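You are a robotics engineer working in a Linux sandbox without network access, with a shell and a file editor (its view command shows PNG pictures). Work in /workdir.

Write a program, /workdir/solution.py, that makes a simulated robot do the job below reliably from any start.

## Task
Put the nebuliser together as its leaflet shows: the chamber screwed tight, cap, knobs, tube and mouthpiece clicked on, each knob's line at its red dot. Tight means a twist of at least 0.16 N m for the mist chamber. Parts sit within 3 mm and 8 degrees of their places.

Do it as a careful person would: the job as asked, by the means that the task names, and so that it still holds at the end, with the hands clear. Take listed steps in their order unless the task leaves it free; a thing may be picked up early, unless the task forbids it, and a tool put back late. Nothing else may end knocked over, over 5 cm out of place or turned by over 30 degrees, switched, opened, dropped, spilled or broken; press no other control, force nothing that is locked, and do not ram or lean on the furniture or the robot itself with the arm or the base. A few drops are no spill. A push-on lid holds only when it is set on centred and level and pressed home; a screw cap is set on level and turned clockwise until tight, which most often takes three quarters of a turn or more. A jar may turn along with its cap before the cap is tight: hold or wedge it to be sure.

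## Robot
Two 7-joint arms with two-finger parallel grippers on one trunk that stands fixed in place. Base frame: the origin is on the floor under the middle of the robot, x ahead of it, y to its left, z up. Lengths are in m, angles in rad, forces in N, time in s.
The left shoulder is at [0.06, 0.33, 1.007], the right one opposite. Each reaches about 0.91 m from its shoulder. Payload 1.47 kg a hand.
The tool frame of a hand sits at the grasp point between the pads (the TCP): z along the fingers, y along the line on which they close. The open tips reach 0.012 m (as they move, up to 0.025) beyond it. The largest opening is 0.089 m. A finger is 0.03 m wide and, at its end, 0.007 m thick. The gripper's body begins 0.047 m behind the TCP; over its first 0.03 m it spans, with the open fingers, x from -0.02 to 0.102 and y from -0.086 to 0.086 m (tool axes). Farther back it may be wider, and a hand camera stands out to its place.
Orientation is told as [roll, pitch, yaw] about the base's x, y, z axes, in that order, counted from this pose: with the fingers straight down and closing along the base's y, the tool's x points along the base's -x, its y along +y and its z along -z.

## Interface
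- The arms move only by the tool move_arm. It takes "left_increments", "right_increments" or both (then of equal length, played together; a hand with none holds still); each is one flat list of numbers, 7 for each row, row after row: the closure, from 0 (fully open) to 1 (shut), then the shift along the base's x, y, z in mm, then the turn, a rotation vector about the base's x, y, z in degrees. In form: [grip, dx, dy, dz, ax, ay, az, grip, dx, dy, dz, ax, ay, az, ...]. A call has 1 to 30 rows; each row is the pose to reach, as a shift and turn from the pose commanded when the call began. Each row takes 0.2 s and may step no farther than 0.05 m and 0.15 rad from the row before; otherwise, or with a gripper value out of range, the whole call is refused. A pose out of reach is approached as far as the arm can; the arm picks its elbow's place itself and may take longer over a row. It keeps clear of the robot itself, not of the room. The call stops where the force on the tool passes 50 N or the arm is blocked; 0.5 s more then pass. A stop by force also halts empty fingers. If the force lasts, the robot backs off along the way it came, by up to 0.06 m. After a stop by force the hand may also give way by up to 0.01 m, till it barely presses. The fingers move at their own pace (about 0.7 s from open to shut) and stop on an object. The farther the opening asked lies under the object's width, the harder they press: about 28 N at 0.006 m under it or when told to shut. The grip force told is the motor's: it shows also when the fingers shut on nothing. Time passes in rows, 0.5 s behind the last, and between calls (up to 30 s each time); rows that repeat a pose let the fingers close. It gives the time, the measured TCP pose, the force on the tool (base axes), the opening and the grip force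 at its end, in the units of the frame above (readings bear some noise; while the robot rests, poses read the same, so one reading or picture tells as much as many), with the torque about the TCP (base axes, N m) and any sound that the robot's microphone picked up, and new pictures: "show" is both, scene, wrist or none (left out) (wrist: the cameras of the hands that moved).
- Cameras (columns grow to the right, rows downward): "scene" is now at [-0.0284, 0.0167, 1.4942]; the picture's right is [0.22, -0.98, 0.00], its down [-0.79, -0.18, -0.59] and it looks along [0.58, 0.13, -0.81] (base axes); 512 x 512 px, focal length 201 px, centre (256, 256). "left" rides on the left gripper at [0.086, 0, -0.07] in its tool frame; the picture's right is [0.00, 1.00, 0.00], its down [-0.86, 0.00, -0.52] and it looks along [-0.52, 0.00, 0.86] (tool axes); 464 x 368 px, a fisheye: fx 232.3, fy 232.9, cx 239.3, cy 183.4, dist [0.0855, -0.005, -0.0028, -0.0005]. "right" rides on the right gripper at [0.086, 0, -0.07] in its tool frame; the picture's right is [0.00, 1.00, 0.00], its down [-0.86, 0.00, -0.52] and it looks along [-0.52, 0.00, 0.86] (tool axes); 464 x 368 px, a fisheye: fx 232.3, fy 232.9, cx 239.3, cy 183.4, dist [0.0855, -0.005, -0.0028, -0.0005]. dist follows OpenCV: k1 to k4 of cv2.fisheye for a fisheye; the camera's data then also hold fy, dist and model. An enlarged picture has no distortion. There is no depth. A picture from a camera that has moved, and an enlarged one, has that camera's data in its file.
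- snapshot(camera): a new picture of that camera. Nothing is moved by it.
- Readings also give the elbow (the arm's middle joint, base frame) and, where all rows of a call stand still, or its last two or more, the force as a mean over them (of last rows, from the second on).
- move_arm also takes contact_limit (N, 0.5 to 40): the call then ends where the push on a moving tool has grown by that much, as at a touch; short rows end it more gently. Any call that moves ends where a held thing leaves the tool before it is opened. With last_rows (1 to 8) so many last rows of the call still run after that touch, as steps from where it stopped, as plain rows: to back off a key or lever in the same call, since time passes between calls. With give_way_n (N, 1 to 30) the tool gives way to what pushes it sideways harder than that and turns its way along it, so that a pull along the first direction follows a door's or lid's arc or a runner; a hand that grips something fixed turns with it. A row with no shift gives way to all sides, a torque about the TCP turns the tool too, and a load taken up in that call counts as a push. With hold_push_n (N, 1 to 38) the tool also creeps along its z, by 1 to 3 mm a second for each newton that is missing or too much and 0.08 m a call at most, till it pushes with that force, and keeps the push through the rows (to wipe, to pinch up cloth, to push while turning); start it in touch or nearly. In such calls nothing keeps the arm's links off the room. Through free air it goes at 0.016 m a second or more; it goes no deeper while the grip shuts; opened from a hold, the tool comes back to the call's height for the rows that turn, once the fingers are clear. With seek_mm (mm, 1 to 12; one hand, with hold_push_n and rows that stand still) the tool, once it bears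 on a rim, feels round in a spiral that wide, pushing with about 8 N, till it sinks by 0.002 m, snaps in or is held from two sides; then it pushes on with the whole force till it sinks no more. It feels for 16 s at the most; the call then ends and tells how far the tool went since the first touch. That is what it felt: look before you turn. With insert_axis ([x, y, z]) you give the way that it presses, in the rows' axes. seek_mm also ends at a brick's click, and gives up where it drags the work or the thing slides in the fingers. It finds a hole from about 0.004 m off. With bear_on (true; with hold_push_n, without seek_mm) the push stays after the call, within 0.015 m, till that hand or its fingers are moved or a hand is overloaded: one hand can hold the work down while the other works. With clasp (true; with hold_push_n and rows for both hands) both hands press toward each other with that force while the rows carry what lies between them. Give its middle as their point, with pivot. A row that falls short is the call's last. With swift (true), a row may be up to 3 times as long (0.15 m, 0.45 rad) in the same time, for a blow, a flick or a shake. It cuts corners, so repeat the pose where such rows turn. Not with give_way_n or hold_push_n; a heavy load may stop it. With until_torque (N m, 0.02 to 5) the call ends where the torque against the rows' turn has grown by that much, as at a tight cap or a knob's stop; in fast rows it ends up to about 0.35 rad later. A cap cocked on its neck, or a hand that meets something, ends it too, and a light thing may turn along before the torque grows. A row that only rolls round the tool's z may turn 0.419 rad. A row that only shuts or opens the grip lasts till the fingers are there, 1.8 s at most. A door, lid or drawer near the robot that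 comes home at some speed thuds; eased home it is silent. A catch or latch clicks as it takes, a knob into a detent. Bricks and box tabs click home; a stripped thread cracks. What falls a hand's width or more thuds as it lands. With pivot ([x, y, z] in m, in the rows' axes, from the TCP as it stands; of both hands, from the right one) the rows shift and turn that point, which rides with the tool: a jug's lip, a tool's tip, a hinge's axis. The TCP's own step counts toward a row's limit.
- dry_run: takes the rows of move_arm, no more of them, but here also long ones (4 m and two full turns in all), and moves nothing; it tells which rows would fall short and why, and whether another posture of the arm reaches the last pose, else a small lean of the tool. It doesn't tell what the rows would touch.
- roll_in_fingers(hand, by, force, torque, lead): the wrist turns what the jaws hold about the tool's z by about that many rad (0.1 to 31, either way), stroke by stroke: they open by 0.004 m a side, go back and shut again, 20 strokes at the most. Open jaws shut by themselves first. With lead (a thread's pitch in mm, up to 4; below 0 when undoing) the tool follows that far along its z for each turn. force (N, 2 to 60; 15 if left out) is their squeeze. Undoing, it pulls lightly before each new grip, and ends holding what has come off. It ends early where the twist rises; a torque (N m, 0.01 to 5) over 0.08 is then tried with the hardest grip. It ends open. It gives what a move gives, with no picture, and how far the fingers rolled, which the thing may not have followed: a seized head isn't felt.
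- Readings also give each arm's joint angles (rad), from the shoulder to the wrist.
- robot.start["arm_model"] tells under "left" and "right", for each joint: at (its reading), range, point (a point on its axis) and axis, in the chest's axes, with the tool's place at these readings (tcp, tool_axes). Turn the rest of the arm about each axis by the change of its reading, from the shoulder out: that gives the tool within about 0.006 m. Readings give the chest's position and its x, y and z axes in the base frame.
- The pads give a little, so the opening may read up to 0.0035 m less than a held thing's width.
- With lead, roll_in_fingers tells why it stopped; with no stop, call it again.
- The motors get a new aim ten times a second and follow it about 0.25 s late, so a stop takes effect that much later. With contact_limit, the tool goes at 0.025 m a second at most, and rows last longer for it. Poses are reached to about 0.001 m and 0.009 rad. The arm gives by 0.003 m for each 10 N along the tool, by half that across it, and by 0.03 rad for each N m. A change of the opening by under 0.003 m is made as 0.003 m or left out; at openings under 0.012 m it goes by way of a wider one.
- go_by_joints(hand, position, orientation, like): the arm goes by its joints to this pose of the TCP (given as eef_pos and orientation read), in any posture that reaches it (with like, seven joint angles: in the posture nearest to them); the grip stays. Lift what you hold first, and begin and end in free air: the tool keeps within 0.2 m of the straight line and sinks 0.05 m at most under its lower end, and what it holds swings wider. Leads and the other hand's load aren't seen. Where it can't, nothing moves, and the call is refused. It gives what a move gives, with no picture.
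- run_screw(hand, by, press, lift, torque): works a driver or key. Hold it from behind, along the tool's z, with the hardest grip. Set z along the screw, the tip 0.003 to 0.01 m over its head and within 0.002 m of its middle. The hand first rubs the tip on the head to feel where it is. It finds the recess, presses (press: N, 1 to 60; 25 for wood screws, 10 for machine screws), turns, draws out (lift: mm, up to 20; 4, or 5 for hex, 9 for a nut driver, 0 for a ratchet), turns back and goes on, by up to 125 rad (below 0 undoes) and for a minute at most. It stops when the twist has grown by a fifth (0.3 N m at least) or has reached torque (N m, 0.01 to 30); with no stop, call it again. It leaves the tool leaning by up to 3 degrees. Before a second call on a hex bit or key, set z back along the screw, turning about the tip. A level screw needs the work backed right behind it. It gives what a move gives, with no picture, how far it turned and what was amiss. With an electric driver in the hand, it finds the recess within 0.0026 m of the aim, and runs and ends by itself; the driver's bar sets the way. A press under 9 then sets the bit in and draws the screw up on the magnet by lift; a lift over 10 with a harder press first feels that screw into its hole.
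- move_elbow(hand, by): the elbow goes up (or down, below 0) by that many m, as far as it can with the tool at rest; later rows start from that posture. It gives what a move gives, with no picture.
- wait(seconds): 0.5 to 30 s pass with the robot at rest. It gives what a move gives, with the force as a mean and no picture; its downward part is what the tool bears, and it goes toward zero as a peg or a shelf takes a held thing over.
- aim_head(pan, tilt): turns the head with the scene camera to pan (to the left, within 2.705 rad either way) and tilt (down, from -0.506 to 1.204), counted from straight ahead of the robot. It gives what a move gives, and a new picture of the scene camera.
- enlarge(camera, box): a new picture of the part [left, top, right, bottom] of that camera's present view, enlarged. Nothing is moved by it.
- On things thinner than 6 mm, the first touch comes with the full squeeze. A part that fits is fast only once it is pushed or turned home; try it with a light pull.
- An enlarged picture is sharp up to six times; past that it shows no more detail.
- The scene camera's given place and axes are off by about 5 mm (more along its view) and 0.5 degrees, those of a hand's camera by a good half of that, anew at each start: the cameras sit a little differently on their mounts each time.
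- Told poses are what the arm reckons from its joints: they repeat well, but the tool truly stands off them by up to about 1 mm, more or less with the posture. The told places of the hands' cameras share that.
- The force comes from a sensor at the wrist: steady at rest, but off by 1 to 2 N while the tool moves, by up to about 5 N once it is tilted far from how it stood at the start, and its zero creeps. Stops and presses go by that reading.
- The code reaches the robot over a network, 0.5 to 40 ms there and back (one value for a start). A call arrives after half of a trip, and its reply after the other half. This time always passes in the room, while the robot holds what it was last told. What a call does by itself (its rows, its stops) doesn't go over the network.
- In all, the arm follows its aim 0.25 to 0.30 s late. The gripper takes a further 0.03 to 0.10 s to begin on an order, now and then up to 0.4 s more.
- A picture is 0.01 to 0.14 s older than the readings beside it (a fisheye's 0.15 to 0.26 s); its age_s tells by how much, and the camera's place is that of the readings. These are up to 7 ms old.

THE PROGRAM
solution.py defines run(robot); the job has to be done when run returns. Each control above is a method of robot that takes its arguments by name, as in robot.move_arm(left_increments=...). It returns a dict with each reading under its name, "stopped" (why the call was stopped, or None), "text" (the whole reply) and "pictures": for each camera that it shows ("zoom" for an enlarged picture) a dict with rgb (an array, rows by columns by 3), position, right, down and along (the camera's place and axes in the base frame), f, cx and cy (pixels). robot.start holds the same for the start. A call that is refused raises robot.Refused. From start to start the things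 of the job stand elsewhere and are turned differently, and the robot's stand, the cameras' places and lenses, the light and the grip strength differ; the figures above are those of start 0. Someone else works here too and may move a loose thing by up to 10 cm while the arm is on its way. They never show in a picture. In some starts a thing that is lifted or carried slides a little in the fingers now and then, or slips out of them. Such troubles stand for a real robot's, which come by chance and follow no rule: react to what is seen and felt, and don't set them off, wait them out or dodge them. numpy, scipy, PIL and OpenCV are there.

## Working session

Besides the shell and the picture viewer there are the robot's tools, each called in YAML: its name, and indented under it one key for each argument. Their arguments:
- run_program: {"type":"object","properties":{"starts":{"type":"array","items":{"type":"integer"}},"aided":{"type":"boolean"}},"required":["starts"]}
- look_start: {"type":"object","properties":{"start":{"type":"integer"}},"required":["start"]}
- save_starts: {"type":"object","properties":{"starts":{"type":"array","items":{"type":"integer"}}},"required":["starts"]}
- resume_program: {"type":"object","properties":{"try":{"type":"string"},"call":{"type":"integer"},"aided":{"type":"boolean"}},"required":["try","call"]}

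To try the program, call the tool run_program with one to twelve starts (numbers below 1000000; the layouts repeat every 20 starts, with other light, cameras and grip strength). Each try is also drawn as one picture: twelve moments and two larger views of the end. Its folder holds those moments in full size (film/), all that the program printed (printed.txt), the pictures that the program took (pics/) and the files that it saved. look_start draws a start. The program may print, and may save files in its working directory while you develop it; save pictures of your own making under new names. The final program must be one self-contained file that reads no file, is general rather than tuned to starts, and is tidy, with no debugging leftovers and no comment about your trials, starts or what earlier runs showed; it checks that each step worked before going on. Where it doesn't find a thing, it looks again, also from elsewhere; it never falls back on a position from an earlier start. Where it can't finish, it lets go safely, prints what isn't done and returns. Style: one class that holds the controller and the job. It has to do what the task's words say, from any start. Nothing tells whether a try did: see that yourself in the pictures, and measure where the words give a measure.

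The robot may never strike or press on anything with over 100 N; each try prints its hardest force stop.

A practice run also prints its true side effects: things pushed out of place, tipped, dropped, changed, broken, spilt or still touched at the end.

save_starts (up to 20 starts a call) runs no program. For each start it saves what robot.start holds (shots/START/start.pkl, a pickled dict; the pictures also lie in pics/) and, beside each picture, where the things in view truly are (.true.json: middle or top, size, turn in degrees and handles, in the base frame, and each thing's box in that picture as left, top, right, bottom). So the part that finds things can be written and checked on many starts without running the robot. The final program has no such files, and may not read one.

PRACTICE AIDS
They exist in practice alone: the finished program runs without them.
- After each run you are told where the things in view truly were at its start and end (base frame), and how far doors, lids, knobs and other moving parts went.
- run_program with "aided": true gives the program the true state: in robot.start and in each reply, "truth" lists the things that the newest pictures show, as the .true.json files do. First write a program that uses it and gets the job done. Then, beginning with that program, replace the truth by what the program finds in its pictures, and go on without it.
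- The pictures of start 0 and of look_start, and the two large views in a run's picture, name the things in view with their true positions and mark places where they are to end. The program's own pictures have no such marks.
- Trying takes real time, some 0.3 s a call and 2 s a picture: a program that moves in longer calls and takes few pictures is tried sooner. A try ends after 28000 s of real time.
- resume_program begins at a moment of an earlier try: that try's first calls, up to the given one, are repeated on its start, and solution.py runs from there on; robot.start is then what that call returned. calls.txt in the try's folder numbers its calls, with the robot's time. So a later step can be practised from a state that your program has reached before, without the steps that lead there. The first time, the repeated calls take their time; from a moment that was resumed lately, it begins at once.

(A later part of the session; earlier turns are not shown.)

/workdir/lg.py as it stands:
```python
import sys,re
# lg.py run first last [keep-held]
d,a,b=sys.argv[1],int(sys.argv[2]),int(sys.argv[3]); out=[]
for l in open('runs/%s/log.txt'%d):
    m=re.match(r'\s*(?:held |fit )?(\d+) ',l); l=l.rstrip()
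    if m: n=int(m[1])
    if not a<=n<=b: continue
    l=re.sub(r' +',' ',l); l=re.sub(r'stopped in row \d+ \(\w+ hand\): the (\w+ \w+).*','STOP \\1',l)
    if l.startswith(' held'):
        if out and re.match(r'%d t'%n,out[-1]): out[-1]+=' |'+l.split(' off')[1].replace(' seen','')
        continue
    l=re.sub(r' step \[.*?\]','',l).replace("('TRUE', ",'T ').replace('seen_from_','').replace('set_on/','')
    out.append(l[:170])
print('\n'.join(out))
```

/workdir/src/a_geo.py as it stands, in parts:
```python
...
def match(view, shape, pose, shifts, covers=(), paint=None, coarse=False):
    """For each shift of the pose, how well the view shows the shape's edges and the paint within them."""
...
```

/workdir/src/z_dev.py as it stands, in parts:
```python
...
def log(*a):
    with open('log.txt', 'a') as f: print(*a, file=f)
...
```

run_program:
  starts: [20,21,23,31]
  aided: true

```text
start 20: the program ran to its end; ended at 691 s after 304 calls; force stops 0; side effects: none; picture: runs/024_start20/film.png
truly, at the start (base frame, m): nebuliser base middle [0.679, 0.019, 0.785], turned -90.0 degrees; cup holder ring middle [0.585, 0.169, 0.758], turned -90.0 degrees; medicine cup middle [0.586, 0.254, 0.766], turned -90.0 degrees; green baffle middle [0.67, 0.169, 0.773], turned -90.0 degrees; air filter middle [0.668, -0.131, 0.761], turned -90.0 degrees; mist chamber middle [0.691, 0.253, 0.791], turned -90.0 degrees; ribbed tube middle [0.755, 0.173, 0.782], turned -90.0 degrees; mouthpiece middle [0.748, -0.132, 0.775], turned -90.0 degrees; filter cap middle [0.668, -0.201, 0.763], turned -90.0 degrees; mist knob middle [0.588, -0.131, 0.759], turned -90.0 degrees; timer knob middle [0.588, -0.201, 0.759], turned -90.0 degrees; plaster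 pack middle [0.565, 0.42, 0.748], turned -87.0 degrees; folded green t-shirt middle [0.661, -0.425, 0.771], turned -89.0 degrees; nebuliser parts board middle [0.669, 0.019, 0.751], turned -90.0 degrees
truly, at the end (base frame, m): nebuliser base middle [0.679, 0.019, 0.785], turned -90.0 degrees; cup holder ring middle [0.585, 0.169, 0.758], turned -90.0 degrees; medicine cup middle [0.586, 0.254, 0.766], turned -90.0 degrees; green baffle middle [0.67, 0.169, 0.773], turned -90.0 degrees; air filter middle [0.708, 0.068, 0.813], turned -90.0 degrees; mist chamber middle [0.691, 0.253, 0.791], turned -90.0 degrees; ribbed tube middle [0.755, 0.173, 0.782], turned -90.0 degrees; mouthpiece middle [0.748, -0.132, 0.775], turned -90.0 degrees; filter cap middle [0.707, 0.068, 0.816], turned -90.0 degrees; mist knob middle [0.653, 0.083, 0.812], turned -90.0 degrees; timer knob middle [0.654, -0.138, 0.763], turned -78.0 degrees; folded green t-shirt middle [0.661, -0.425, 0.771], turned -89.0 degrees; gauze pack middle [0.64, 0.415, 0.748], turned -94.0 degrees; folded green t-shirt middle [0.66, -0.434, 0.75], turned -91.0 degrees; plaster pack middle [0.565, 0.42, 0.748], turned -87.0 degrees; ointment pack middle [0.715, 0.42, 0.748], turned -88.0 degrees
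Trouble: injected drop of filter cap.
Trouble: injected drop of mist knob.
Trouble: the mist knob is not where it was.
Trouble: injected drop of timer knob.
Trouble: the right hand does not get to its place.
Trouble: the right hand does not get to its place.
Trouble: the right hand does not get to its place.
Trouble: the right hand does not get to its place.
Trouble: the right hand does not get to its place.
Trouble: the right hand does not get to its place.
Trouble: the right hand does not get to its place.
Trouble: the right hand does not get to its place.
Trouble: the right hand does not get to its place.
Trouble: the right hand does not get to its place.
Trouble: the right hand does not get to its place.
Not fitted: timer knob, cup holder ring, medicine cup, green baffle, mist chamber, ribbed tube, mouthpiece
END t 690.9 calls 304 fitted 3

start 21: the program ran to its end; ended at 426 s after 162 calls; force stops 0; side effects: none; picture: runs/024_start21/film.png
truly, at the start (base frame, m): nebuliser base middle [0.684, 0.032, 0.785], turned -91.0 degrees; cup holder ring middle [0.59, 0.183, 0.758], turned -91.0 degrees; medicine cup middle [0.591, 0.268, 0.766], turned -91.0 degrees; green baffle middle [0.675, 0.182, 0.773], turned -91.0 degrees; air filter middle [0.672, -0.118, 0.761], turned -91.0 degrees; mist chamber middle [0.696, 0.267, 0.791], turned -91.0 degrees; ribbed tube middle [0.76, 0.186, 0.782], turned -91.0 degrees; mouthpiece middle [0.752, -0.118, 0.775], turned -91.0 degrees; filter cap middle [0.672, -0.188, 0.763], turned -91.0 degrees; mist knob middle [0.592, -0.117, 0.759], turned -91.0 degrees; timer knob middle [0.592, -0.187, 0.759], turned -91.0 degrees; nebuliser parts board middle [0.674, 0.032, 0.751], turned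 -91.0 degrees; folded green t-shirt middle [0.661, -0.425, 0.771], turned -89.0 degrees
truly, at the end (base frame, m): nebuliser base middle [0.684, 0.032, 0.785], turned -91.0 degrees; cup holder ring middle [0.59, 0.183, 0.758], turned -91.0 degrees; medicine cup middle [0.591, 0.268, 0.766], turned -91.0 degrees; green baffle middle [0.675, 0.182, 0.773], turned -91.0 degrees; air filter middle [0.683, -0.017, 0.814], turned -112.0 degrees; mist chamber middle [0.696, 0.267, 0.791], turned -91.0 degrees; ribbed tube middle [0.76, 0.186, 0.782], turned -91.0 degrees; mouthpiece middle [0.752, -0.118, 0.775], turned -91.0 degrees; filter cap middle [0.672, -0.188, 0.763], turned -91.0 degrees; mist knob middle [0.592, -0.117, 0.759], turned -91.0 degrees; timer knob middle [0.592, -0.187, 0.759], turned -91.0 degrees; folded green t-shirt middle [0.661, -0.425, 0.771], turned -89.0 degrees; gauze pack middle [0.64, 0.415, 0.748], turned -94.0 degrees; folded green t-shirt middle [0.66, -0.434, 0.75], turned -91.0 degrees; plaster pack middle [0.565, 0.42, 0.748], turned -87.0 degrees; ointment pack middle [0.715, 0.42, 0.748], turned -88.0 degrees
Trouble: injected drop of air filter.
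Trouble: the fingers met something at the air filter.
Trouble: the fingers met something at the air filter.
Trouble: the fingers met something at the air filter.
Trouble: the fingers met something at the air filter.
Trouble: the fingers met something at the air filter.
Trouble: the fingers met something at the air filter.
Not fitted: air filter, filter cap, mist knob, timer knob, cup holder ring, medicine cup, green baffle, mist chamber, ribbed tube, mouthpiece
END t 426.4 calls 162 fitted 0

start 23: the program ran to its end; ended at 1909 s after 802 calls; force stops 0; side effects: none; picture: runs/024_start23/film.png
truly, at the start (base frame, m): nebuliser base middle [0.696, 0.025, 0.785], turned -87.0 degrees; cup holder ring middle [0.593, 0.17, 0.758], turned -87.0 degrees; medicine cup middle [0.589, 0.255, 0.766], turned -87.0 degrees; green baffle middle [0.678, 0.175, 0.773], turned -87.0 degrees; air filter middle [0.694, -0.125, 0.761], turned -87.0 degrees; mist chamber middle [0.694, 0.261, 0.791], turned -87.0 degrees; ribbed tube middle [0.763, 0.184, 0.782], turned -87.0 degrees; mouthpiece middle [0.773, -0.121, 0.775], turned -87.0 degrees; filter cap middle [0.697, -0.195, 0.763], turned -87.0 degrees; mist knob middle [0.614, -0.129, 0.759], turned -87.0 degrees; timer knob middle [0.617, -0.199, 0.759], turned -87.0 degrees; plaster pack middle [0.565, 0.42, 0.748], turned -87.0 degrees; folded green t-shirt middle [0.661, -0.425, 0.771], turned -89.0 degrees; gauze pack middle [0.64, 0.415, 0.748], turned -94.0 degrees; nebuliser parts board middle [0.686, 0.025, 0.751], turned -87.0 degrees
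truly, at the end (base frame, m): nebuliser base middle [0.695, 0.025, 0.785], turned -87.0 degrees; cup holder ring middle [0.697, -0.02, 0.821], turned -90.0 degrees; medicine cup middle [0.697, -0.021, 0.822], turned -88.0 degrees; green baffle middle [0.697, -0.021, 0.832], turned -86.0 degrees; air filter middle [0.721, 0.076, 0.813], turned -86.0 degrees; mist chamber middle [0.697, -0.02, 0.843], turned -87.0 degrees; ribbed tube middle [0.697, -0.02, 0.898], turned -87.0 degrees; mouthpiece middle [0.697, -0.02, 0.94], turned -86.0 degrees; filter cap middle [0.721, 0.076, 0.816], turned -67.0 degrees; mist knob middle [0.666, 0.088, 0.812], turned -88.0 degrees; timer knob middle [0.668, 0.042, 0.812], turned -88.0 degrees; folded green t-shirt middle [0.661, -0.425, 0.771], turned -89.0 degrees; gauze pack middle [0.64, 0.415, 0.748], turned -94.0 degrees; folded green t-shirt middle [0.66, -0.434, 0.75], turned -91.0 degrees; plaster pack middle [0.565, 0.42, 0.748], turned -87.0 degrees; ointment pack middle [0.715, 0.42, 0.748], turned -88.0 degrees
Trouble: injected drop of air filter.
Trouble: injected drop of filter cap.
Trouble: the filter cap is not where it was.
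Trouble: injected drop of timer knob.
Trouble: the timer knob is not where it was.
Trouble: the timer knob is not where it was.
Trouble: the timer knob slipped out of the fingers.
Trouble: the right hand does not get to its place.
Trouble: injected drop of cup holder ring.
Trouble: the mouthpiece slipped out of the fingers.
The nebuliser is put together.
END t 1909.5 calls 802 fitted 10

start 31: the program ran to its end; ended at 1789 s after 691 calls; force stops 0; side effects: neb baffle on the floor; picture: runs/024_start31/film.png
truly, at the start (base frame, m): nebuliser base middle [0.7, 0.044, 0.785], turned -87.0 degrees; cup holder ring middle [0.598, 0.19, 0.758], turned -87.0 degrees; medicine cup middle [0.594, 0.275, 0.766], turned -87.0 degrees; green baffle middle [0.683, 0.194, 0.773], turned -87.0 degrees; air filter middle [0.697, -0.106, 0.761], turned -87.0 degrees; mist chamber middle [0.699, 0.28, 0.791], turned -87.0 degrees; ribbed tube middle [0.768, 0.203, 0.782], turned -87.0 degrees; mouthpiece middle [0.777, -0.102, 0.775], turned -87.0 degrees; filter cap middle [0.7, -0.176, 0.763], turned -87.0 degrees; mist knob middle [0.617, -0.109, 0.759], turned -87.0 degrees; timer knob middle [0.62, -0.179, 0.759], turned -87.0 degrees
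truly, at the end (base frame, m): nebuliser base middle [0.7, 0.044, 0.785], turned -87.0 degrees; cup holder ring middle [0.702, -0.001, 0.821], turned -87.0 degrees; medicine cup middle [0.702, -0.001, 0.822], turned -87.0 degrees; green baffle middle [0.32, 0.105, 0.011], turned 73.0 degrees; mist chamber middle [0.699, 0.28, 0.791], turned -87.0 degrees; ribbed tube middle [0.768, 0.203, 0.782], turned -87.0 degrees; mouthpiece middle [0.777, -0.102, 0.775], turned -87.0 degrees; filter cap middle [0.726, 0.096, 0.816], turned -84.0 degrees; mist knob middle [0.671, 0.107, 0.812], turned -86.0 degrees; timer knob middle [0.673, 0.061, 0.812], turned -87.0 degrees; folded green t-shirt middle [0.661, -0.425, 0.771], turned -89.0 degrees; gauze pack middle [0.64, 0.415, 0.748], turned -94.0 degrees; folded green t-shirt middle [0.66, -0.434, 0.75], turned -91.0 degrees; plaster pack middle [0.565, 0.42, 0.748], turned -87.0 degrees; ointment pack middle [0.715, 0.42, 0.748], turned -88.0 degrees; wipe pack middle [0.79, 0.415, 0.748], turned -92.0 degrees
Trouble: injected drop of air filter.
Trouble: injected drop of filter cap.
Trouble: the fingers met something at the filter cap.
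Trouble: injected drop of timer knob.
Trouble: injected drop of green baffle.
Trouble: the right hand does not get to its place.
Trouble: the right hand does not get to its place.
Trouble: the right hand does not get to its place.
Trouble: the right hand does not get to its place.
Trouble: the right hand does not get to its place.
Trouble: the right hand does not get to its place.
Not fitted: green baffle, mist chamber, ribbed tube, mouthpiece
END t 1788.5 calls 691 fitted 6
```

```bash
cd /workdir; cat > ev.py <<'E'
import sys,re,glob
for r in sorted(glob.glob('runs/%s*'%sys.argv[1])):
    print('##',r); n=0; last=''
    for l in open(r+'/log.txt'):
        l=re.sub(r' +',' ',l.strip())
        m=re.match(r'(\d+) t',l)
        if m: n=int(m[1])
        if len(sys.argv)>2 and not int(sys.argv[2])<=n<=int(sys.argv[3]): continue
        if l.startswith(('examine','pick','!!!','lowered')): print(n if l[0] in '!l' else '',l[:150])
        elif 'out of reach' in l or 'blocked' in l: print(re.sub(r"L \[.*?\]|'\w+ hand out of reach, approached as far as the arm can': ",'',l)[:210])
        elif 'put_down/play' in l: print(l[:80])
E
python3 ev.py 024_start20 0 290; python3 ev.py 024_start21 0 100; python3 ev.py 024_start23; python3 ev.py 024_start31 0 560
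```

```text
## runs/024_start20
 pick 34 air filter right w 22 [ 666.41 -131.14 749.23] yaw -0.1 sl 0.0 bearing 30 tilt 20 effort 7
57 lowered air filter True gap 0.3
 pick 64 filter cap right w 36 [ 666.27 -201.14 749.23] yaw -0.4 sl 0.0 bearing 30 tilt 20 effort 2
73 !!!!! TROUBLE injected drop of filter cap
 examine 86 filter cap [ 674.03 -164.94 762.17] sl 0 dir -160 share 0.80 [0.675, -0.165, 0.763] 0
 pick 87 filter cap right w 36 [ 674.03 -164.94 749.23] yaw 0.4 sl 0.0 bearing 30 tilt 20 effort 2
106 lowered filter cap True gap 1.3
 pick 127 mist knob right w 24 [ 586.9 -130.82 749.23] yaw -0.4 sl 0.0 bearing 20 tilt 20 effort 3
136 !!!!! TROUBLE injected drop of mist knob
 examine 149 mist knob [ 599.35 -104.49 761.44] sl 89 dir 47 share 0.77 [0.6, -0.105, 0.763] 90
 pick 153 mist knob right w 24 [ 593.15 -110.85 761.23] yaw 129.5 sl 89.2 bearing 46 tilt 15 effort 72
162 t368 rearrange/put_down/play r [ 555.95 -129.99 784.53] yaw -0.3 sl 165.0 L 
 examine 175 mist knob [ 552.31 -129.9 760.89] sl 90 dir 1 share 0.81 [0.553, -0.13, 0.763] 89
 pick 179 mist knob right w 24 [ 543.7 -130.42 761.23] yaw -88.2 sl 89.8 bearing 1 tilt -15 effort 46
188 t437 rearrange/put_down/play r [539.15 57.51 772.13] yaw 41.1 sl 104.9 L [ 0
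 pick 196 mist knob left w 24 [552.46 68.9 749.23] yaw -3.5 sl 0.0 bearing -30 tilt 20 effort 3
197 !!!!! TROUBLE the mist knob is not where it was
 pick 205 mist knob left w 24 [601.62 -7.66 749.23] yaw 5.0 sl 0.0 bearing 0 tilt 34 effort 16
226 lowered mist knob True gap 1.6
 pick 248 timer knob right w 24 [ 586.51 -200.84 749.23] yaw -0.4 sl 0.0 bearing 20 tilt 20 effort 3
257 !!!!! TROUBLE injected drop of timer knob
 examine 270 timer knob [493.22 -54.12 749.14] sl 63 dir -0 share 0.22 [0.654, -0.138, 0.763] 90
 examine 276 timer knob [ 493.04 -102.17 747.3 ] sl 61 dir -1 share 0.24 [0.654, -0.138, 0.763] 90
277 t658 hover/travel/play r [ 500.65 -214.89 826.73] yaw 27.3 sl 157.6  w 88.7 0 {'row 4 (row 4: joint 1, 5 at its end (1 is at the shoulder); short by 0.028 m and 0.052 rad)'}
277 !!!!! TROUBLE the right hand does not get to its place
279 t661 hover/travel/play r [ 562.85 -298.99 900.23] yaw 13.6 sl 161.0  w 88.7 0 {'row 8 (row 8: joint 1, 3, 5 at its end (1 is at the shoulder); short by 0.031 m and 0.07 rad)'}
281 t663 hover/travel/play r [ 573.25 -311.69 912.13] yaw 11.1 sl 161.7  w 88.7 0 {'row 4 (row 4: joint 1, 3, 5 at its end (1 is at the shoulder); short by 0.011 m and 0.017 rad)'}
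283 t666 hover/travel/play r [ 598.25 -347.49 942.73] yaw 5.7 sl 162.4  w 88.7 0 {'row 6 (row 6: joint 3, 5 at its end (1 is at the shoulder); short by 0.026 m and 0.087 rad)'}
285 t668 hover/travel/play r [ 610.05 -365.59 957.73] yaw 2.8 sl 162.7  w 88.7 0 {'row 5 (row 5: joint 3, 5 at its end (1 is at the shoulder); short by 0.027 m and 0.105 rad)'}
287 t670 hover/travel/play r [ 614.05 -371.49 962.63] yaw 1.6 sl 162.5  w 88.7 0 {'row 4 (row 4: joint 3, 5 at its end (1 is at the shoulder); short by 0.018 m and 0.087 rad)'}
289 t672 hover/travel/play r [ 615.25 -373.59 963.83] yaw 1.6 sl 162.5  w 88.7 0 {'row 4 (row 4: joint 3, 5 at its end (1 is at the shoulder); short by 0.016 m and 0.087 rad)'}
## runs/024_start21
 pick 34 air filter right w 22 [ 671.7 -117.07 750.72] yaw -0.3 sl 0.0 bearing 30 tilt 27 effort 8
43 !!!!! TROUBLE injected drop of air filter
 examine 56 air filter [682.53 -16.7 814.16] sl 91 dir -22 share 0.79 [0.683, -0.017, 0.814] 90
 pick 59 air filter right w 21.3 [672.65 -12.72 813.95] yaw 26.9 sl 90.7 bearing 68 tilt 45 effort 135
63 !!!!! TROUBLE the fingers met something at the air filter
 examine 75 air filter [682.44 -16.71 814.3 ] sl 91 dir -22 share 0.78 [0.683, -0.017, 0.814] 90
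 pick 78 air filter right w 21.3 [672.56 -12.73 813.97] yaw 24.3 sl 90.7 bearing 68 tilt 45 effort 134
82 !!!!! TROUBLE the fingers met something at the air filter
 examine 94 air filter [682.59 -16.72 814.33] sl 90 dir 158 share 0.77 [0.683, -0.017, 0.814] 90
 pick 97 air filter right w 21.3 [692.45 -20.74 813.74] yaw -107.1 sl 90.1 bearing 68 tilt 45 effort 136
## runs/024_start23
 pick 34 air filter right w 22 [ 692.53 -124.89 751.1 ] yaw 3.1 sl 0.0 bearing 20 tilt 27 effort 8
43 !!!!! TROUBLE injected drop of air filter
 examine 56 air filter [680.46 21.88 813.24] sl 1 dir 15 share 0.76 [0.681, 0.022, 0.813] 0
 pick 56 air filter left w 22 [680.46 21.88 803.1 ] yaw -160.1 sl 0.0 bearing -40 tilt 27 effort 8
79 lowered air filter True gap 0.2
 pick 88 filter cap right w 36 [ 696.38 -194.78 751.1 ] yaw 3.0 sl 0.0 bearing 20 tilt 27 effort 3
97 !!!!! TROUBLE injected drop of filter cap
 examine 111 filter cap [532.75 15.95 763.35] sl 180 dir -176 share 0.91 [0.533, 0.016, 0.763] 180
 pick 114 filter cap right w 36 [532.79 15.96 775.84] yaw -178.8 sl 179.8 bearing 34 tilt 75 effort 73
123 t337 rearrange/put_down/play r [584.87 -41.77 787.51] yaw -39.7 sl 164.6 L [
 examine 136 filter cap [571.12 -34.63 769.02] sl 90 dir 140 share 0.86 [0.571, -0.035, 0.769] 90
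 pick 139 filter cap left w 36 [580.61 -42.54 769.16] yaw 103.7 sl 90.2 bearing -40 tilt 60 effort 46
148 t408 rearrange/put_down/play l [569.9 58.4 783.2] yaw -80.0 sl 149.8 L [ 0.2
 pick 155 filter cap left w 36 [566.92 67.47 751.1 ] yaw 3.0 sl 0.0 bearing -20 tilt 20 effort 2
156 !!!!! TROUBLE the filter cap is not where it was
 pick 163 filter cap left w 36 [592.41 -15.52 751.1 ] yaw 3.0 sl 0.0 bearing -30 tilt 20 effort 2
195 lowered filter cap True gap 1.2
 pick 220 mist knob right w 24 [ 612.48 -128.28 751.1 ] yaw 2.7 sl 0.0 bearing 30 tilt 20 effort 3
236 lowered mist knob True gap 1.5
 pick 256 timer knob right w 24 [ 616.46 -198.29 751.1 ] yaw 2.7 sl 0.0 bearing 20 tilt 20 effort 3
265 !!!!! TROUBLE injected drop of timer knob
 examine 278 timer knob [696.54 -16.82 804.07] sl 29 dir -63 share 0.14 [0.634, -0.027, 0.763] 88
 examine 284 timer knob [633.78 -26.28 763.21] sl 89 dir 3 share 0.77 [0.634, -0.027, 0.763] 88
283 !!!!! TROUBLE the timer knob is not where it was
 examine 297 timer knob [697.06 -17.29 806.24] sl 31 dir -62 share 0.16 [0.634, -0.027, 0.763] 88
 examine 303 timer knob [645.53 -26.41 820.49] sl 85 dir 3 share 0.25 [0.634, -0.027, 0.763] 88
 examine 313 timer knob [650.55 -50.5 811.95] sl 91 dir -166 share 0.22 [0.634, -0.027, 0.763] 88
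 examine 319 timer knob [633.73 -26.41 762.92] sl 89 dir 3 share 0.80 [0.634, -0.027, 0.763] 88
318 !!!!! TROUBLE the timer knob is not where it was
 examine 332 timer knob [694.81 -17.55 804.87] sl 20 dir -73 share 0.18 [0.634, -0.027, 0.763] 88
 examine 338 timer knob [645.3 -26.18 820.45] sl 85 dir 3 share 0.26 [0.634, -0.027, 0.763] 88
 examine 348 timer knob [650.66 -51.44 812.16] sl 90 dir -166 share 0.22 [0.634, -0.027, 0.763] 88
 examine 354 timer knob [632.56 -26.83 763.84] sl 93 dir -176 share 0.58 [0.634, -0.027, 0.763] 88
 pick 358 timer knob right w 24 [642.12 -26.14 763.83] yaw -86.7 sl 92.7 bearing 2 tilt 75 effort 66
370 !!!!! TROUBLE the timer knob slipped out of the fingers
 examine 382 timer knob [ 608.77 -208.13 759.93] sl 1 dir 122 share 0.67 [0.609, -0.208, 0.759] 0
 pick 384 timer knob right w 24 [ 609.14 -207.45 751.1 ] yaw -34.2 sl 0.0 bearing -10 tilt 20 effort 3
392 t1126 set_on/travel/play r [626.87 -3.47 863.71] yaw 22.1 sl 159.7  w 23.6 27 {'row 13 (row 13: joint 7 at its end (1 is at the shoulder); short by 0.006 m and 0.017 rad)'}
392 !!!!! TROUBLE the right hand does not get to its place
393 t1127 recover/lift/play r [625.17 -4.37 874.51] yaw 22.1 sl 159.8  w 23.6 28 {'row 4 (row 4: the arm is stretched; short by 0.005 m and 0.0 rad)'}
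395 t1135 recover/put_down/play r [ 579.07 -131.97 784.61] yaw 20.2 sl 159.8 L [
 pick 405 timer knob right w 24 [ 578.8 -131.63 751.1 ] yaw -3.9 sl 0.0 bearing 20 tilt 20 effort 3
420 lowered timer knob True gap 1.4
 pick 443 cup holder ring left w 51.6 [591.48 169.35 751.1 ] yaw 2.7 sl 0.0 bearing -20 tilt 20 effort 2
452 !!!!! TROUBLE injected drop of cup holder ring
 examine 465 cup holder ring [599.83 108.68 758.65] sl 0 dir 54 share 0.94 [0.601, 0.108, 0.758] 0
 pick 466 cup holder ring left w 51.6 [599.83 108.68 751.1 ] yaw -2.7 sl 0.0 bearing -30 tilt 20 effort 2
481 lowered cup holder ring True gap 0.0
 pick 488 medicine cup left w 46 [587.57 254.62 751.1 ] yaw 3.2 sl 0.0 bearing -20 tilt 20 effort 4
504 lowered medicine cup True gap 0.2
 pick 511 green baffle left w 27 [677.35 174.07 751.1 ] yaw 3.8 sl 0.0 bearing -20 tilt 20 effort 19
527 lowered green baffle True gap 0.6
 pick 534 mist chamber left w 60 [692.32 260.32 751.1 ] yaw 2.9 sl 0.0 bearing -20 tilt 20 effort 2
553 lowered mist chamber True gap 8.5
 pick 669 ribbed tube left w 25 [761.7 183.38 751.1 ] yaw 3.7 sl 0.0 bearing -20 tilt 20 effort 2
685 lowered ribbed tube True gap 1.3
 pick 710 mouthpiece right w 25.2 [ 772.55 -120.5 751.1 ] yaw 2.6 sl 0.0 bearing 50 tilt 20 effort 3
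722 !!!!! TROUBLE the mouthpiece slipped out of the fingers
 examine 735 mouthpiece [ 716.4 -153. 762.6] sl 99 dir -144 share 0.94 [0.717, -0.154, 0.762] 99
 pick 739 mouthpiece right w 25.2 [ 736.06 -138.83 766.26] yaw -141.8 sl 98.6 bearing 36 tilt 70 effort 47
748 t1824 rearrange/put_down/play r [ 593.97 -185.97 782.41] yaw -20.2 sl 150.9 
 pick 757 mouthpiece right w 25.2 [ 580.85 -181.55 751.1 ] yaw 154.9 sl 0.0 bearing 20 tilt 20 effort 2
779 lowered mouthpiece True gap 5.9
## runs/024_start31
 pick 34 air filter right w 22 [ 696.96 -105.26 750.88] yaw 2.4 sl 0.0 bearing 30 tilt 27 effort 9
43 !!!!! TROUBLE injected drop of air filter
 examine 56 air filter [713.05 -60.46 761.66] sl 90 dir -155 share 0.98 [0.713, -0.061, 0.762] 90
 pick 59 air filter right w 21.3 [722.7 -55.95 761.88] yaw -81.1 sl 90.0 bearing -65 tilt -10 effort 132
69 t203 rearrange/put_down/play r [574.62 91.89 785.53] yaw 60.0 sl 165.0 L [ 0.
 examine 82 air filter [574.13 89.56 762.63] sl 90 dir 150 share 0.99 [0.574, 0.09, 0.762] 90
 pick 85 air filter left w 22 [583.33 84.2 761.87] yaw 168.4 sl 89.6 bearing -30 tilt 75 effort 47
94 t276 rearrange/put_down/play l [580.4 -24.5 779.7] yaw -80.0 sl 165.5 L [0. 0
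 pick 102 air filter left w 22 [577.53 -10.96 750.88] yaw 2.4 sl 0.0 bearing -30 tilt 20 effort 7
122 lowered air filter True gap 0.2
 pick 131 filter cap right w 36 [ 699.92 -175.9 750.88] yaw 2.4 sl 0.0 bearing 20 tilt 34 effort 4
140 !!!!! TROUBLE injected drop of filter cap
 examine 153 filter cap [ 695.88 -106.41 763.23] sl 180 dir 58 share 0.94 [0.695, -0.107, 0.763] 180
 pick 156 filter cap right w 36 [ 695.87 -106.43 775.63] yaw -179.8 sl 179.9 bearing 13 tilt 70 effort 75
160 !!!!! TROUBLE the fingers met something at the filter cap
 examine 172 filter cap [ 695.77 -106.33 763.32] sl 180 dir 86 share 0.95 [0.695, -0.107, 0.763] 180
 pick 175 filter cap right w 36 [ 695.77 -106.35 775.62] yaw -179.4 sl 179.9 bearing 26 tilt 70 effort 75
185 t514 rearrange/put_down/play r [574.52 7.49 784.93] yaw 100.3 sl 155.0 L [-1
 examine 199 filter cap [577.93 -11.26 769.25] sl 90 dir -79 share 0.87 [0.578, -0.012, 0.769] 90
 pick 202 filter cap left w 36 [575.59 0.86 768.89] yaw -171.0 sl 90.0 bearing -79 tilt -15 effort 48
211 t594 rearrange/put_down/play l [556.6 94.9 777. ] yaw -19.6 sl 104.9 L [ 0. 
 pick 218 filter cap left w 36 [572.68 88.35 750.88] yaw 2.4 sl 0.0 bearing -20 tilt 20 effort 2
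238 lowered filter cap True gap 1.4
 pick 263 mist knob right w 24 [ 617.25 -108.54 750.88] yaw 2.6 sl 0.0 bearing 30 tilt 20 effort 3
283 lowered mist knob True gap 1.8
 pick 306 timer knob right w 24 [ 577.83 -131.62 750.88] yaw -4.0 sl 0.0 bearing 20 tilt 20 effort 3
315 !!!!! TROUBLE injected drop of timer knob
 examine 328 timer knob [627.98 -15.29 759.43] sl 180 dir 67 share 0.92 [0.628, -0.016, 0.759] 180
 pick 332 timer knob right w 24 [627.95 -15.15 767.5 ] yaw -97.1 sl 179.9 bearing 2 tilt 75 effort 77
344 t876 rearrange/put_down/play r [572.82 54.59 781.13] yaw 100.1 sl 165.2 L [-
 examine 357 timer knob [575.23 40.15 763.3 ] sl 86 dir -81 share 0.63 [0.575, 0.04, 0.763] 90
 pick 361 timer knob left w 24 [573.94 48.77 762.85] yaw 8.5 sl 85.9 bearing -81 tilt -10 effort 48
370 t977 rearrange/put_down/play l [ 574.1 -144.7 784.4] yaw -59.2 sl 104.2 L [ 
 pick 379 timer knob right w 24 [ 583.36 -160.14 750.88] yaw 75.4 sl 0.0 bearing 70 tilt 20 effort 6
396 lowered timer knob True gap 1.2
 pick 419 cup holder ring left w 51.6 [597.64 190.13 750.88] yaw 2.6 sl 0.0 bearing -20 tilt 20 effort 2
437 lowered cup holder ring True gap 0.2
 pick 444 medicine cup left w 46 [594.08 274.76 750.88] yaw 2.5 sl 0.0 bearing -20 tilt 20 effort 4
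464 lowered medicine cup True gap 0.3
 pick 471 green baffle left w 27 [683.56 193.77 750.88] yaw 2.7 sl 0.0 bearing -20 tilt 20 effort 19
480 !!!!! TROUBLE injected drop of green baffle
501 t1220 hover/travel/play r [ 703.92 -100.91 1174.63] yaw 0.1 sl 159.7  w 89.0 0 {'row 7 (row 7: the arm is stretched; short by 0.012 m and 0.0 rad)'}
502 !!!!! TROUBLE the right hand does not get to its place
 examine 535 green baffle [ 563.3 -410.93 757. ] sl 139 dir -47 share 0.14 [0.32, 0.105, 0.011] 78
538 t1332 hover/travel/play r [ 702.92 -290.31 1231.33] yaw 0.0 sl 159.5  w 89.0 0 {'row 9 (row 9: joint 1 at its end (1 is at the shoulder); short by 0.022 m and 0.0 rad)'}
539 !!!!! TROUBLE the right hand does not get to its place
```

```bash
cd /workdir && python3 lg.py 024_start31 497 503;  python3 lg.py 024_start31 156 160; python3 lg.py 024_start23 358 371; python3 lg.py 024_start23 716 723; grep -B3 -A1 -h "calib " runs/024_start20/log.txt | cut -c1-140
```

```text
497 t1208 hover/travel/play r [ 629.12 -108.21 955.73] yaw -0.0 sl 160.3 L [0.2 0.1 0.4 0.01] w 89.0 0
499 t1212 hover/travel/play r [ 704.12 -101.21 955.13] yaw 0.1 sl 159.7 L [0. 0.1 0. 0. ] w 89.0 0
501 t1220 hover/travel/play r [ 703.92 -100.91 1174.63] yaw 0.1 sl 159.7 L [0. 0. 0.5 0.01] w 89.0 0 {'right hand out of reach, approached as far as the arm can': 'row 7 
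502 t1221 hover/travel/play r [ 703.52 -101.41 1143.43] yaw 0.1 sl 159.7 L [0.1 0.2 0.2 0. ] w 89.0 0
!!!!! TROUBLE the right hand does not get to its place
503 t1222 attempt/recover/play r [ 703.52 -101.41 1143.73] yaw 0.1 sl 159.7 L [0.1 0.1 0.4 0.01] w 89.0 0
156 t424 make_ready/rearrange/park/unwind r [ 626.22 -379.21 974.53] yaw 0.1 sl 165.0 L [-0.3 -0.3 -0.4 0.01] w 88.3 0
 pick 156 filter cap right w 36 [ 695.87 -106.43 775.63] yaw -179.8 sl 179.9 bearing 13 tilt 70 effort 75
157 t432 approach/travel/play r [ 679.32 -111.01 815.33] yaw 12.9 sl 110.0 L [-0.5 -0.5 0.3 0.05] w 55.7 0
 fit 158 measure filter cap 0.90 [ 696.03 -106.72 775.63] yaw -179.8 sl 179.9 T [0.695, -0.107], 0.751, 179.0, 180)
159 t433 pick/take/play r [ 680.42 -110.21 807.13] yaw 12.8 sl 110.0 L [ 0.1 -0.5 0.1 0.07] w 55.7 0
160 t435 pick/take/play r [ 680.12 -110.11 792.03] yaw 12.8 sl 110.1 L [-0.7 -0.6 0.1 0.06] w 55.7 0 STOP force on
!!!!! TROUBLE the fingers met something at the filter cap
358 t1023 make_ready/rearrange/park/unwind r [ 625.27 -379.57 974.21] yaw -0.0 sl 165.2 L [ 0.1 -0.3 0. 0.02] w 88.7 0
 pick 358 timer knob right w 24 [642.12 -26.14 763.83] yaw -86.7 sl 92.7 bearing 2 tilt 75 effort 66
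359 t1029 approach/travel/play r [612.77 -26.97 814.11] yaw 2.5 sl 104.8 L [ 0.2 0.1 0.6 -0.04] w 43.6 0
 fit 360 measure timer knob 0.63 [641.74 -25.72 763.83] yaw 90.2 sl 92.7 T [0.634, -0.027], 0.748, 4.0, 88)
361 t1031 pick/take/play r [612.57 -26.97 806.21] yaw 2.5 sl 104.8 L [ 0.1 0. 0.6 -0.01] w 43.6 0
362 t1033 pick/take/play r [612.47 -26.97 773.91] yaw 1.7 sl 105.1 L [ 0. 0. 0.5 -0.01] w 43.6 0
363 t1034 take/grip/play r [612.47 -26.97 773.91] yaw 1.8 sl 105.1 L [-0.1 -0.1 0.1 0.02] w 23.2 22
 fit 364 above timer knob 0.15 [643.65 -24.06 763.83] yaw 91.5 sl 92.7 T [0.634, -0.026], 0.748, 4.0, 88)
365 t1036 rearrange/lift/play r [612.27 -26.67 798.61] yaw 1.8 sl 105.1 L [ 0. -0.1 0.1 0. ] w 23.2 22 | [ 0.7 -0.1 -0.1] tilt 88 yaw 4.0
366 t1039 put_down/travel/play r [612.17 -27.27 858.71] yaw 1.7 sl 105.1 L [-0.1 -0.2 0.2 0.01] w 23.2 22 | [ 0.8 -0.6 -0.2] tilt 88 yaw 4.0
367 t1044 put_down/travel/play r [ 590.37 -187.27 803.81] yaw -39.9 sl 165.0 L [-0.1 -0.2 -0.2 0.02] w 14.4 0 STOP held thing | [ 26.7 -27.4 -23.8] tilt 0 yaw -34.0
368 t1045 travel/grips/play r [ 590.37 -187.17 803.71] yaw -39.8 sl 165.0 L [ 0. -0.3 -0.3 0.03] w 14.4 0 | [ 26.7 -27.5 -23.7] tilt 0 yaw -34.0
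369 t1046 travel/grips/play r [ 590.37 -187.27 803.71] yaw -39.8 sl 165.0 L [-0.2 -0.3 -0.3 0.02] w 14.4 0 | [ 26.7 -27.4 -23.7] tilt 0 yaw -34.0
370 t1048 travel/grips/play r [ 590.37 -187.17 803.71] yaw -39.8 sl 165.0 L [ 0.2 0. -0.4 0.04] w 14.4 0 | [ 26.7 -27.5 -23.7] tilt 0 yaw -34.0
!!!!! TROUBLE the timer knob slipped out of the fingers
371 t1048 attempt/recover/play r [ 590.37 -187.17 803.71] yaw -39.8 sl 165.0 L [-0.1 -0.2 -0.3 0.03] w 24.5 0
716 t1710 take/grip/play r [ 772.07 -119.97 784.11] yaw 49.9 sl 160.0 L [ 0.3 -0.3 -0.3 0. ] w 24.5 28
 fit 717 above mouthpiece 0.88 [ 771.81 -119.74 751.1 ] yaw 2.6 sl 0.0 T [0.773, -0.12], 0.751, 3.0, 0)
718 t1712 lift/play r [ 771.57 -120.17 803.61] yaw 49.9 sl 160.0 L [-0.2 -0. -0.6 -0.02] w 24.5 28 | [ 0.7 -0.1 0.1] tilt 0 yaw 3.0
719 t1714 travel/play r [ 746.27 -121.47 867.81] yaw 50.1 sl 146.9 L [-0.3 0.1 -0.6 -0.06] w 16.0 0 STOP held thing | [-32.3 -31.2 -97.4] tilt 98 yaw 36.0
720 t1715 travel/grips/play r [ 746.47 -121.87 867.71] yaw 50.1 sl 147.0 L [ 0. -0. -0.4 -0.04] w 16.0 0 | [-30.5 -33.8 -97.3] tilt 99 yaw 36.0
721 t1716 travel/grips/play r [ 746.47 -121.87 867.71] yaw 50.1 sl 147.0 L [ 0. 0.1 -0.6 -0.04] w 16.0 0 | [-30.5 -33.8 -97.3] tilt 99 yaw 36.0
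722 t1717 travel/grips/play r [ 746.47 -121.87 867.71] yaw 50.1 sl 147.0 L [-0.2 0.2 -0.6 -0.06] w 16.0 0 | [-30.5 -33.8 -97.3] tilt 99 yaw 36.0
!!!!! TROUBLE the mouthpiece slipped out of the fingers
723 t1718 attempt/recover/play r [ 746.47 -121.87 867.71] yaw 50.1 sl 147.0 L [ 0. 0.2 -0.5 -0.05] w 25.6 0
13 t42 calibrate/feel_base/play l [703.3  19.4 866.4] yaw -20.1 sl 155.2 L [0.1  0.1  0.1  0.02] w 6.1 0  
14 t46 calibrate/feel_base/play l [703.3  19.7 830.3] yaw -20.2 sl 155.1 L [0.   0.1  0.8  0.02] w 6.1 0 stopped in row 17 (left hand): the 
15 t47 calibrate/feel_base/play l [703.5  19.4 880.3] yaw -20.2 sl 155.1 L [ 0.4   0.   -0.2   0.02] w 6.1 0  
   calib left [677.81  18.64 749.23] yaw -0.1 sl 0.0 [-1.45  0.99  1.66 -0.05 -0.05 -0.16]
16 t51 hover/travel/play l [629.5 179.  953.6] yaw 0.3 sl 159.7 L [ 0.3  -0.1   0.1   0.02] w 88.7 0  
--
27 t91 calibrate/feel_base/play r [701.5  22.2 870.1] yaw 20.0 sl 155.4 L [-0.7  -0.3  -0.3   0.01] w 7.6 0  
28 t95 calibrate/feel_base/play r [702.3  22.1 832.1] yaw 19.8 sl 154.9 L [-0.5 -0.3  0.4  0. ] w 7.6 0 stopped in row 18 (right hand): the 
29 t96 calibrate/feel_base/play r [702.3  21.9 882. ] yaw 19.8 sl 154.8 L [-0.9 -0.2 -0.7  0. ] w 7.6 0  
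   calib right [679.37  18.33 751.  ] yaw -0.3 sl 0.0 [-0.34 -2.18  2.79  0.18  0.05 -0.01]
30 t100 hover/travel/play r [ 629.25 -140.39  953.13] yaw 0.5 sl 160.2 L [-0.7  0.   0.3  0. ] w 88.7 0  
```

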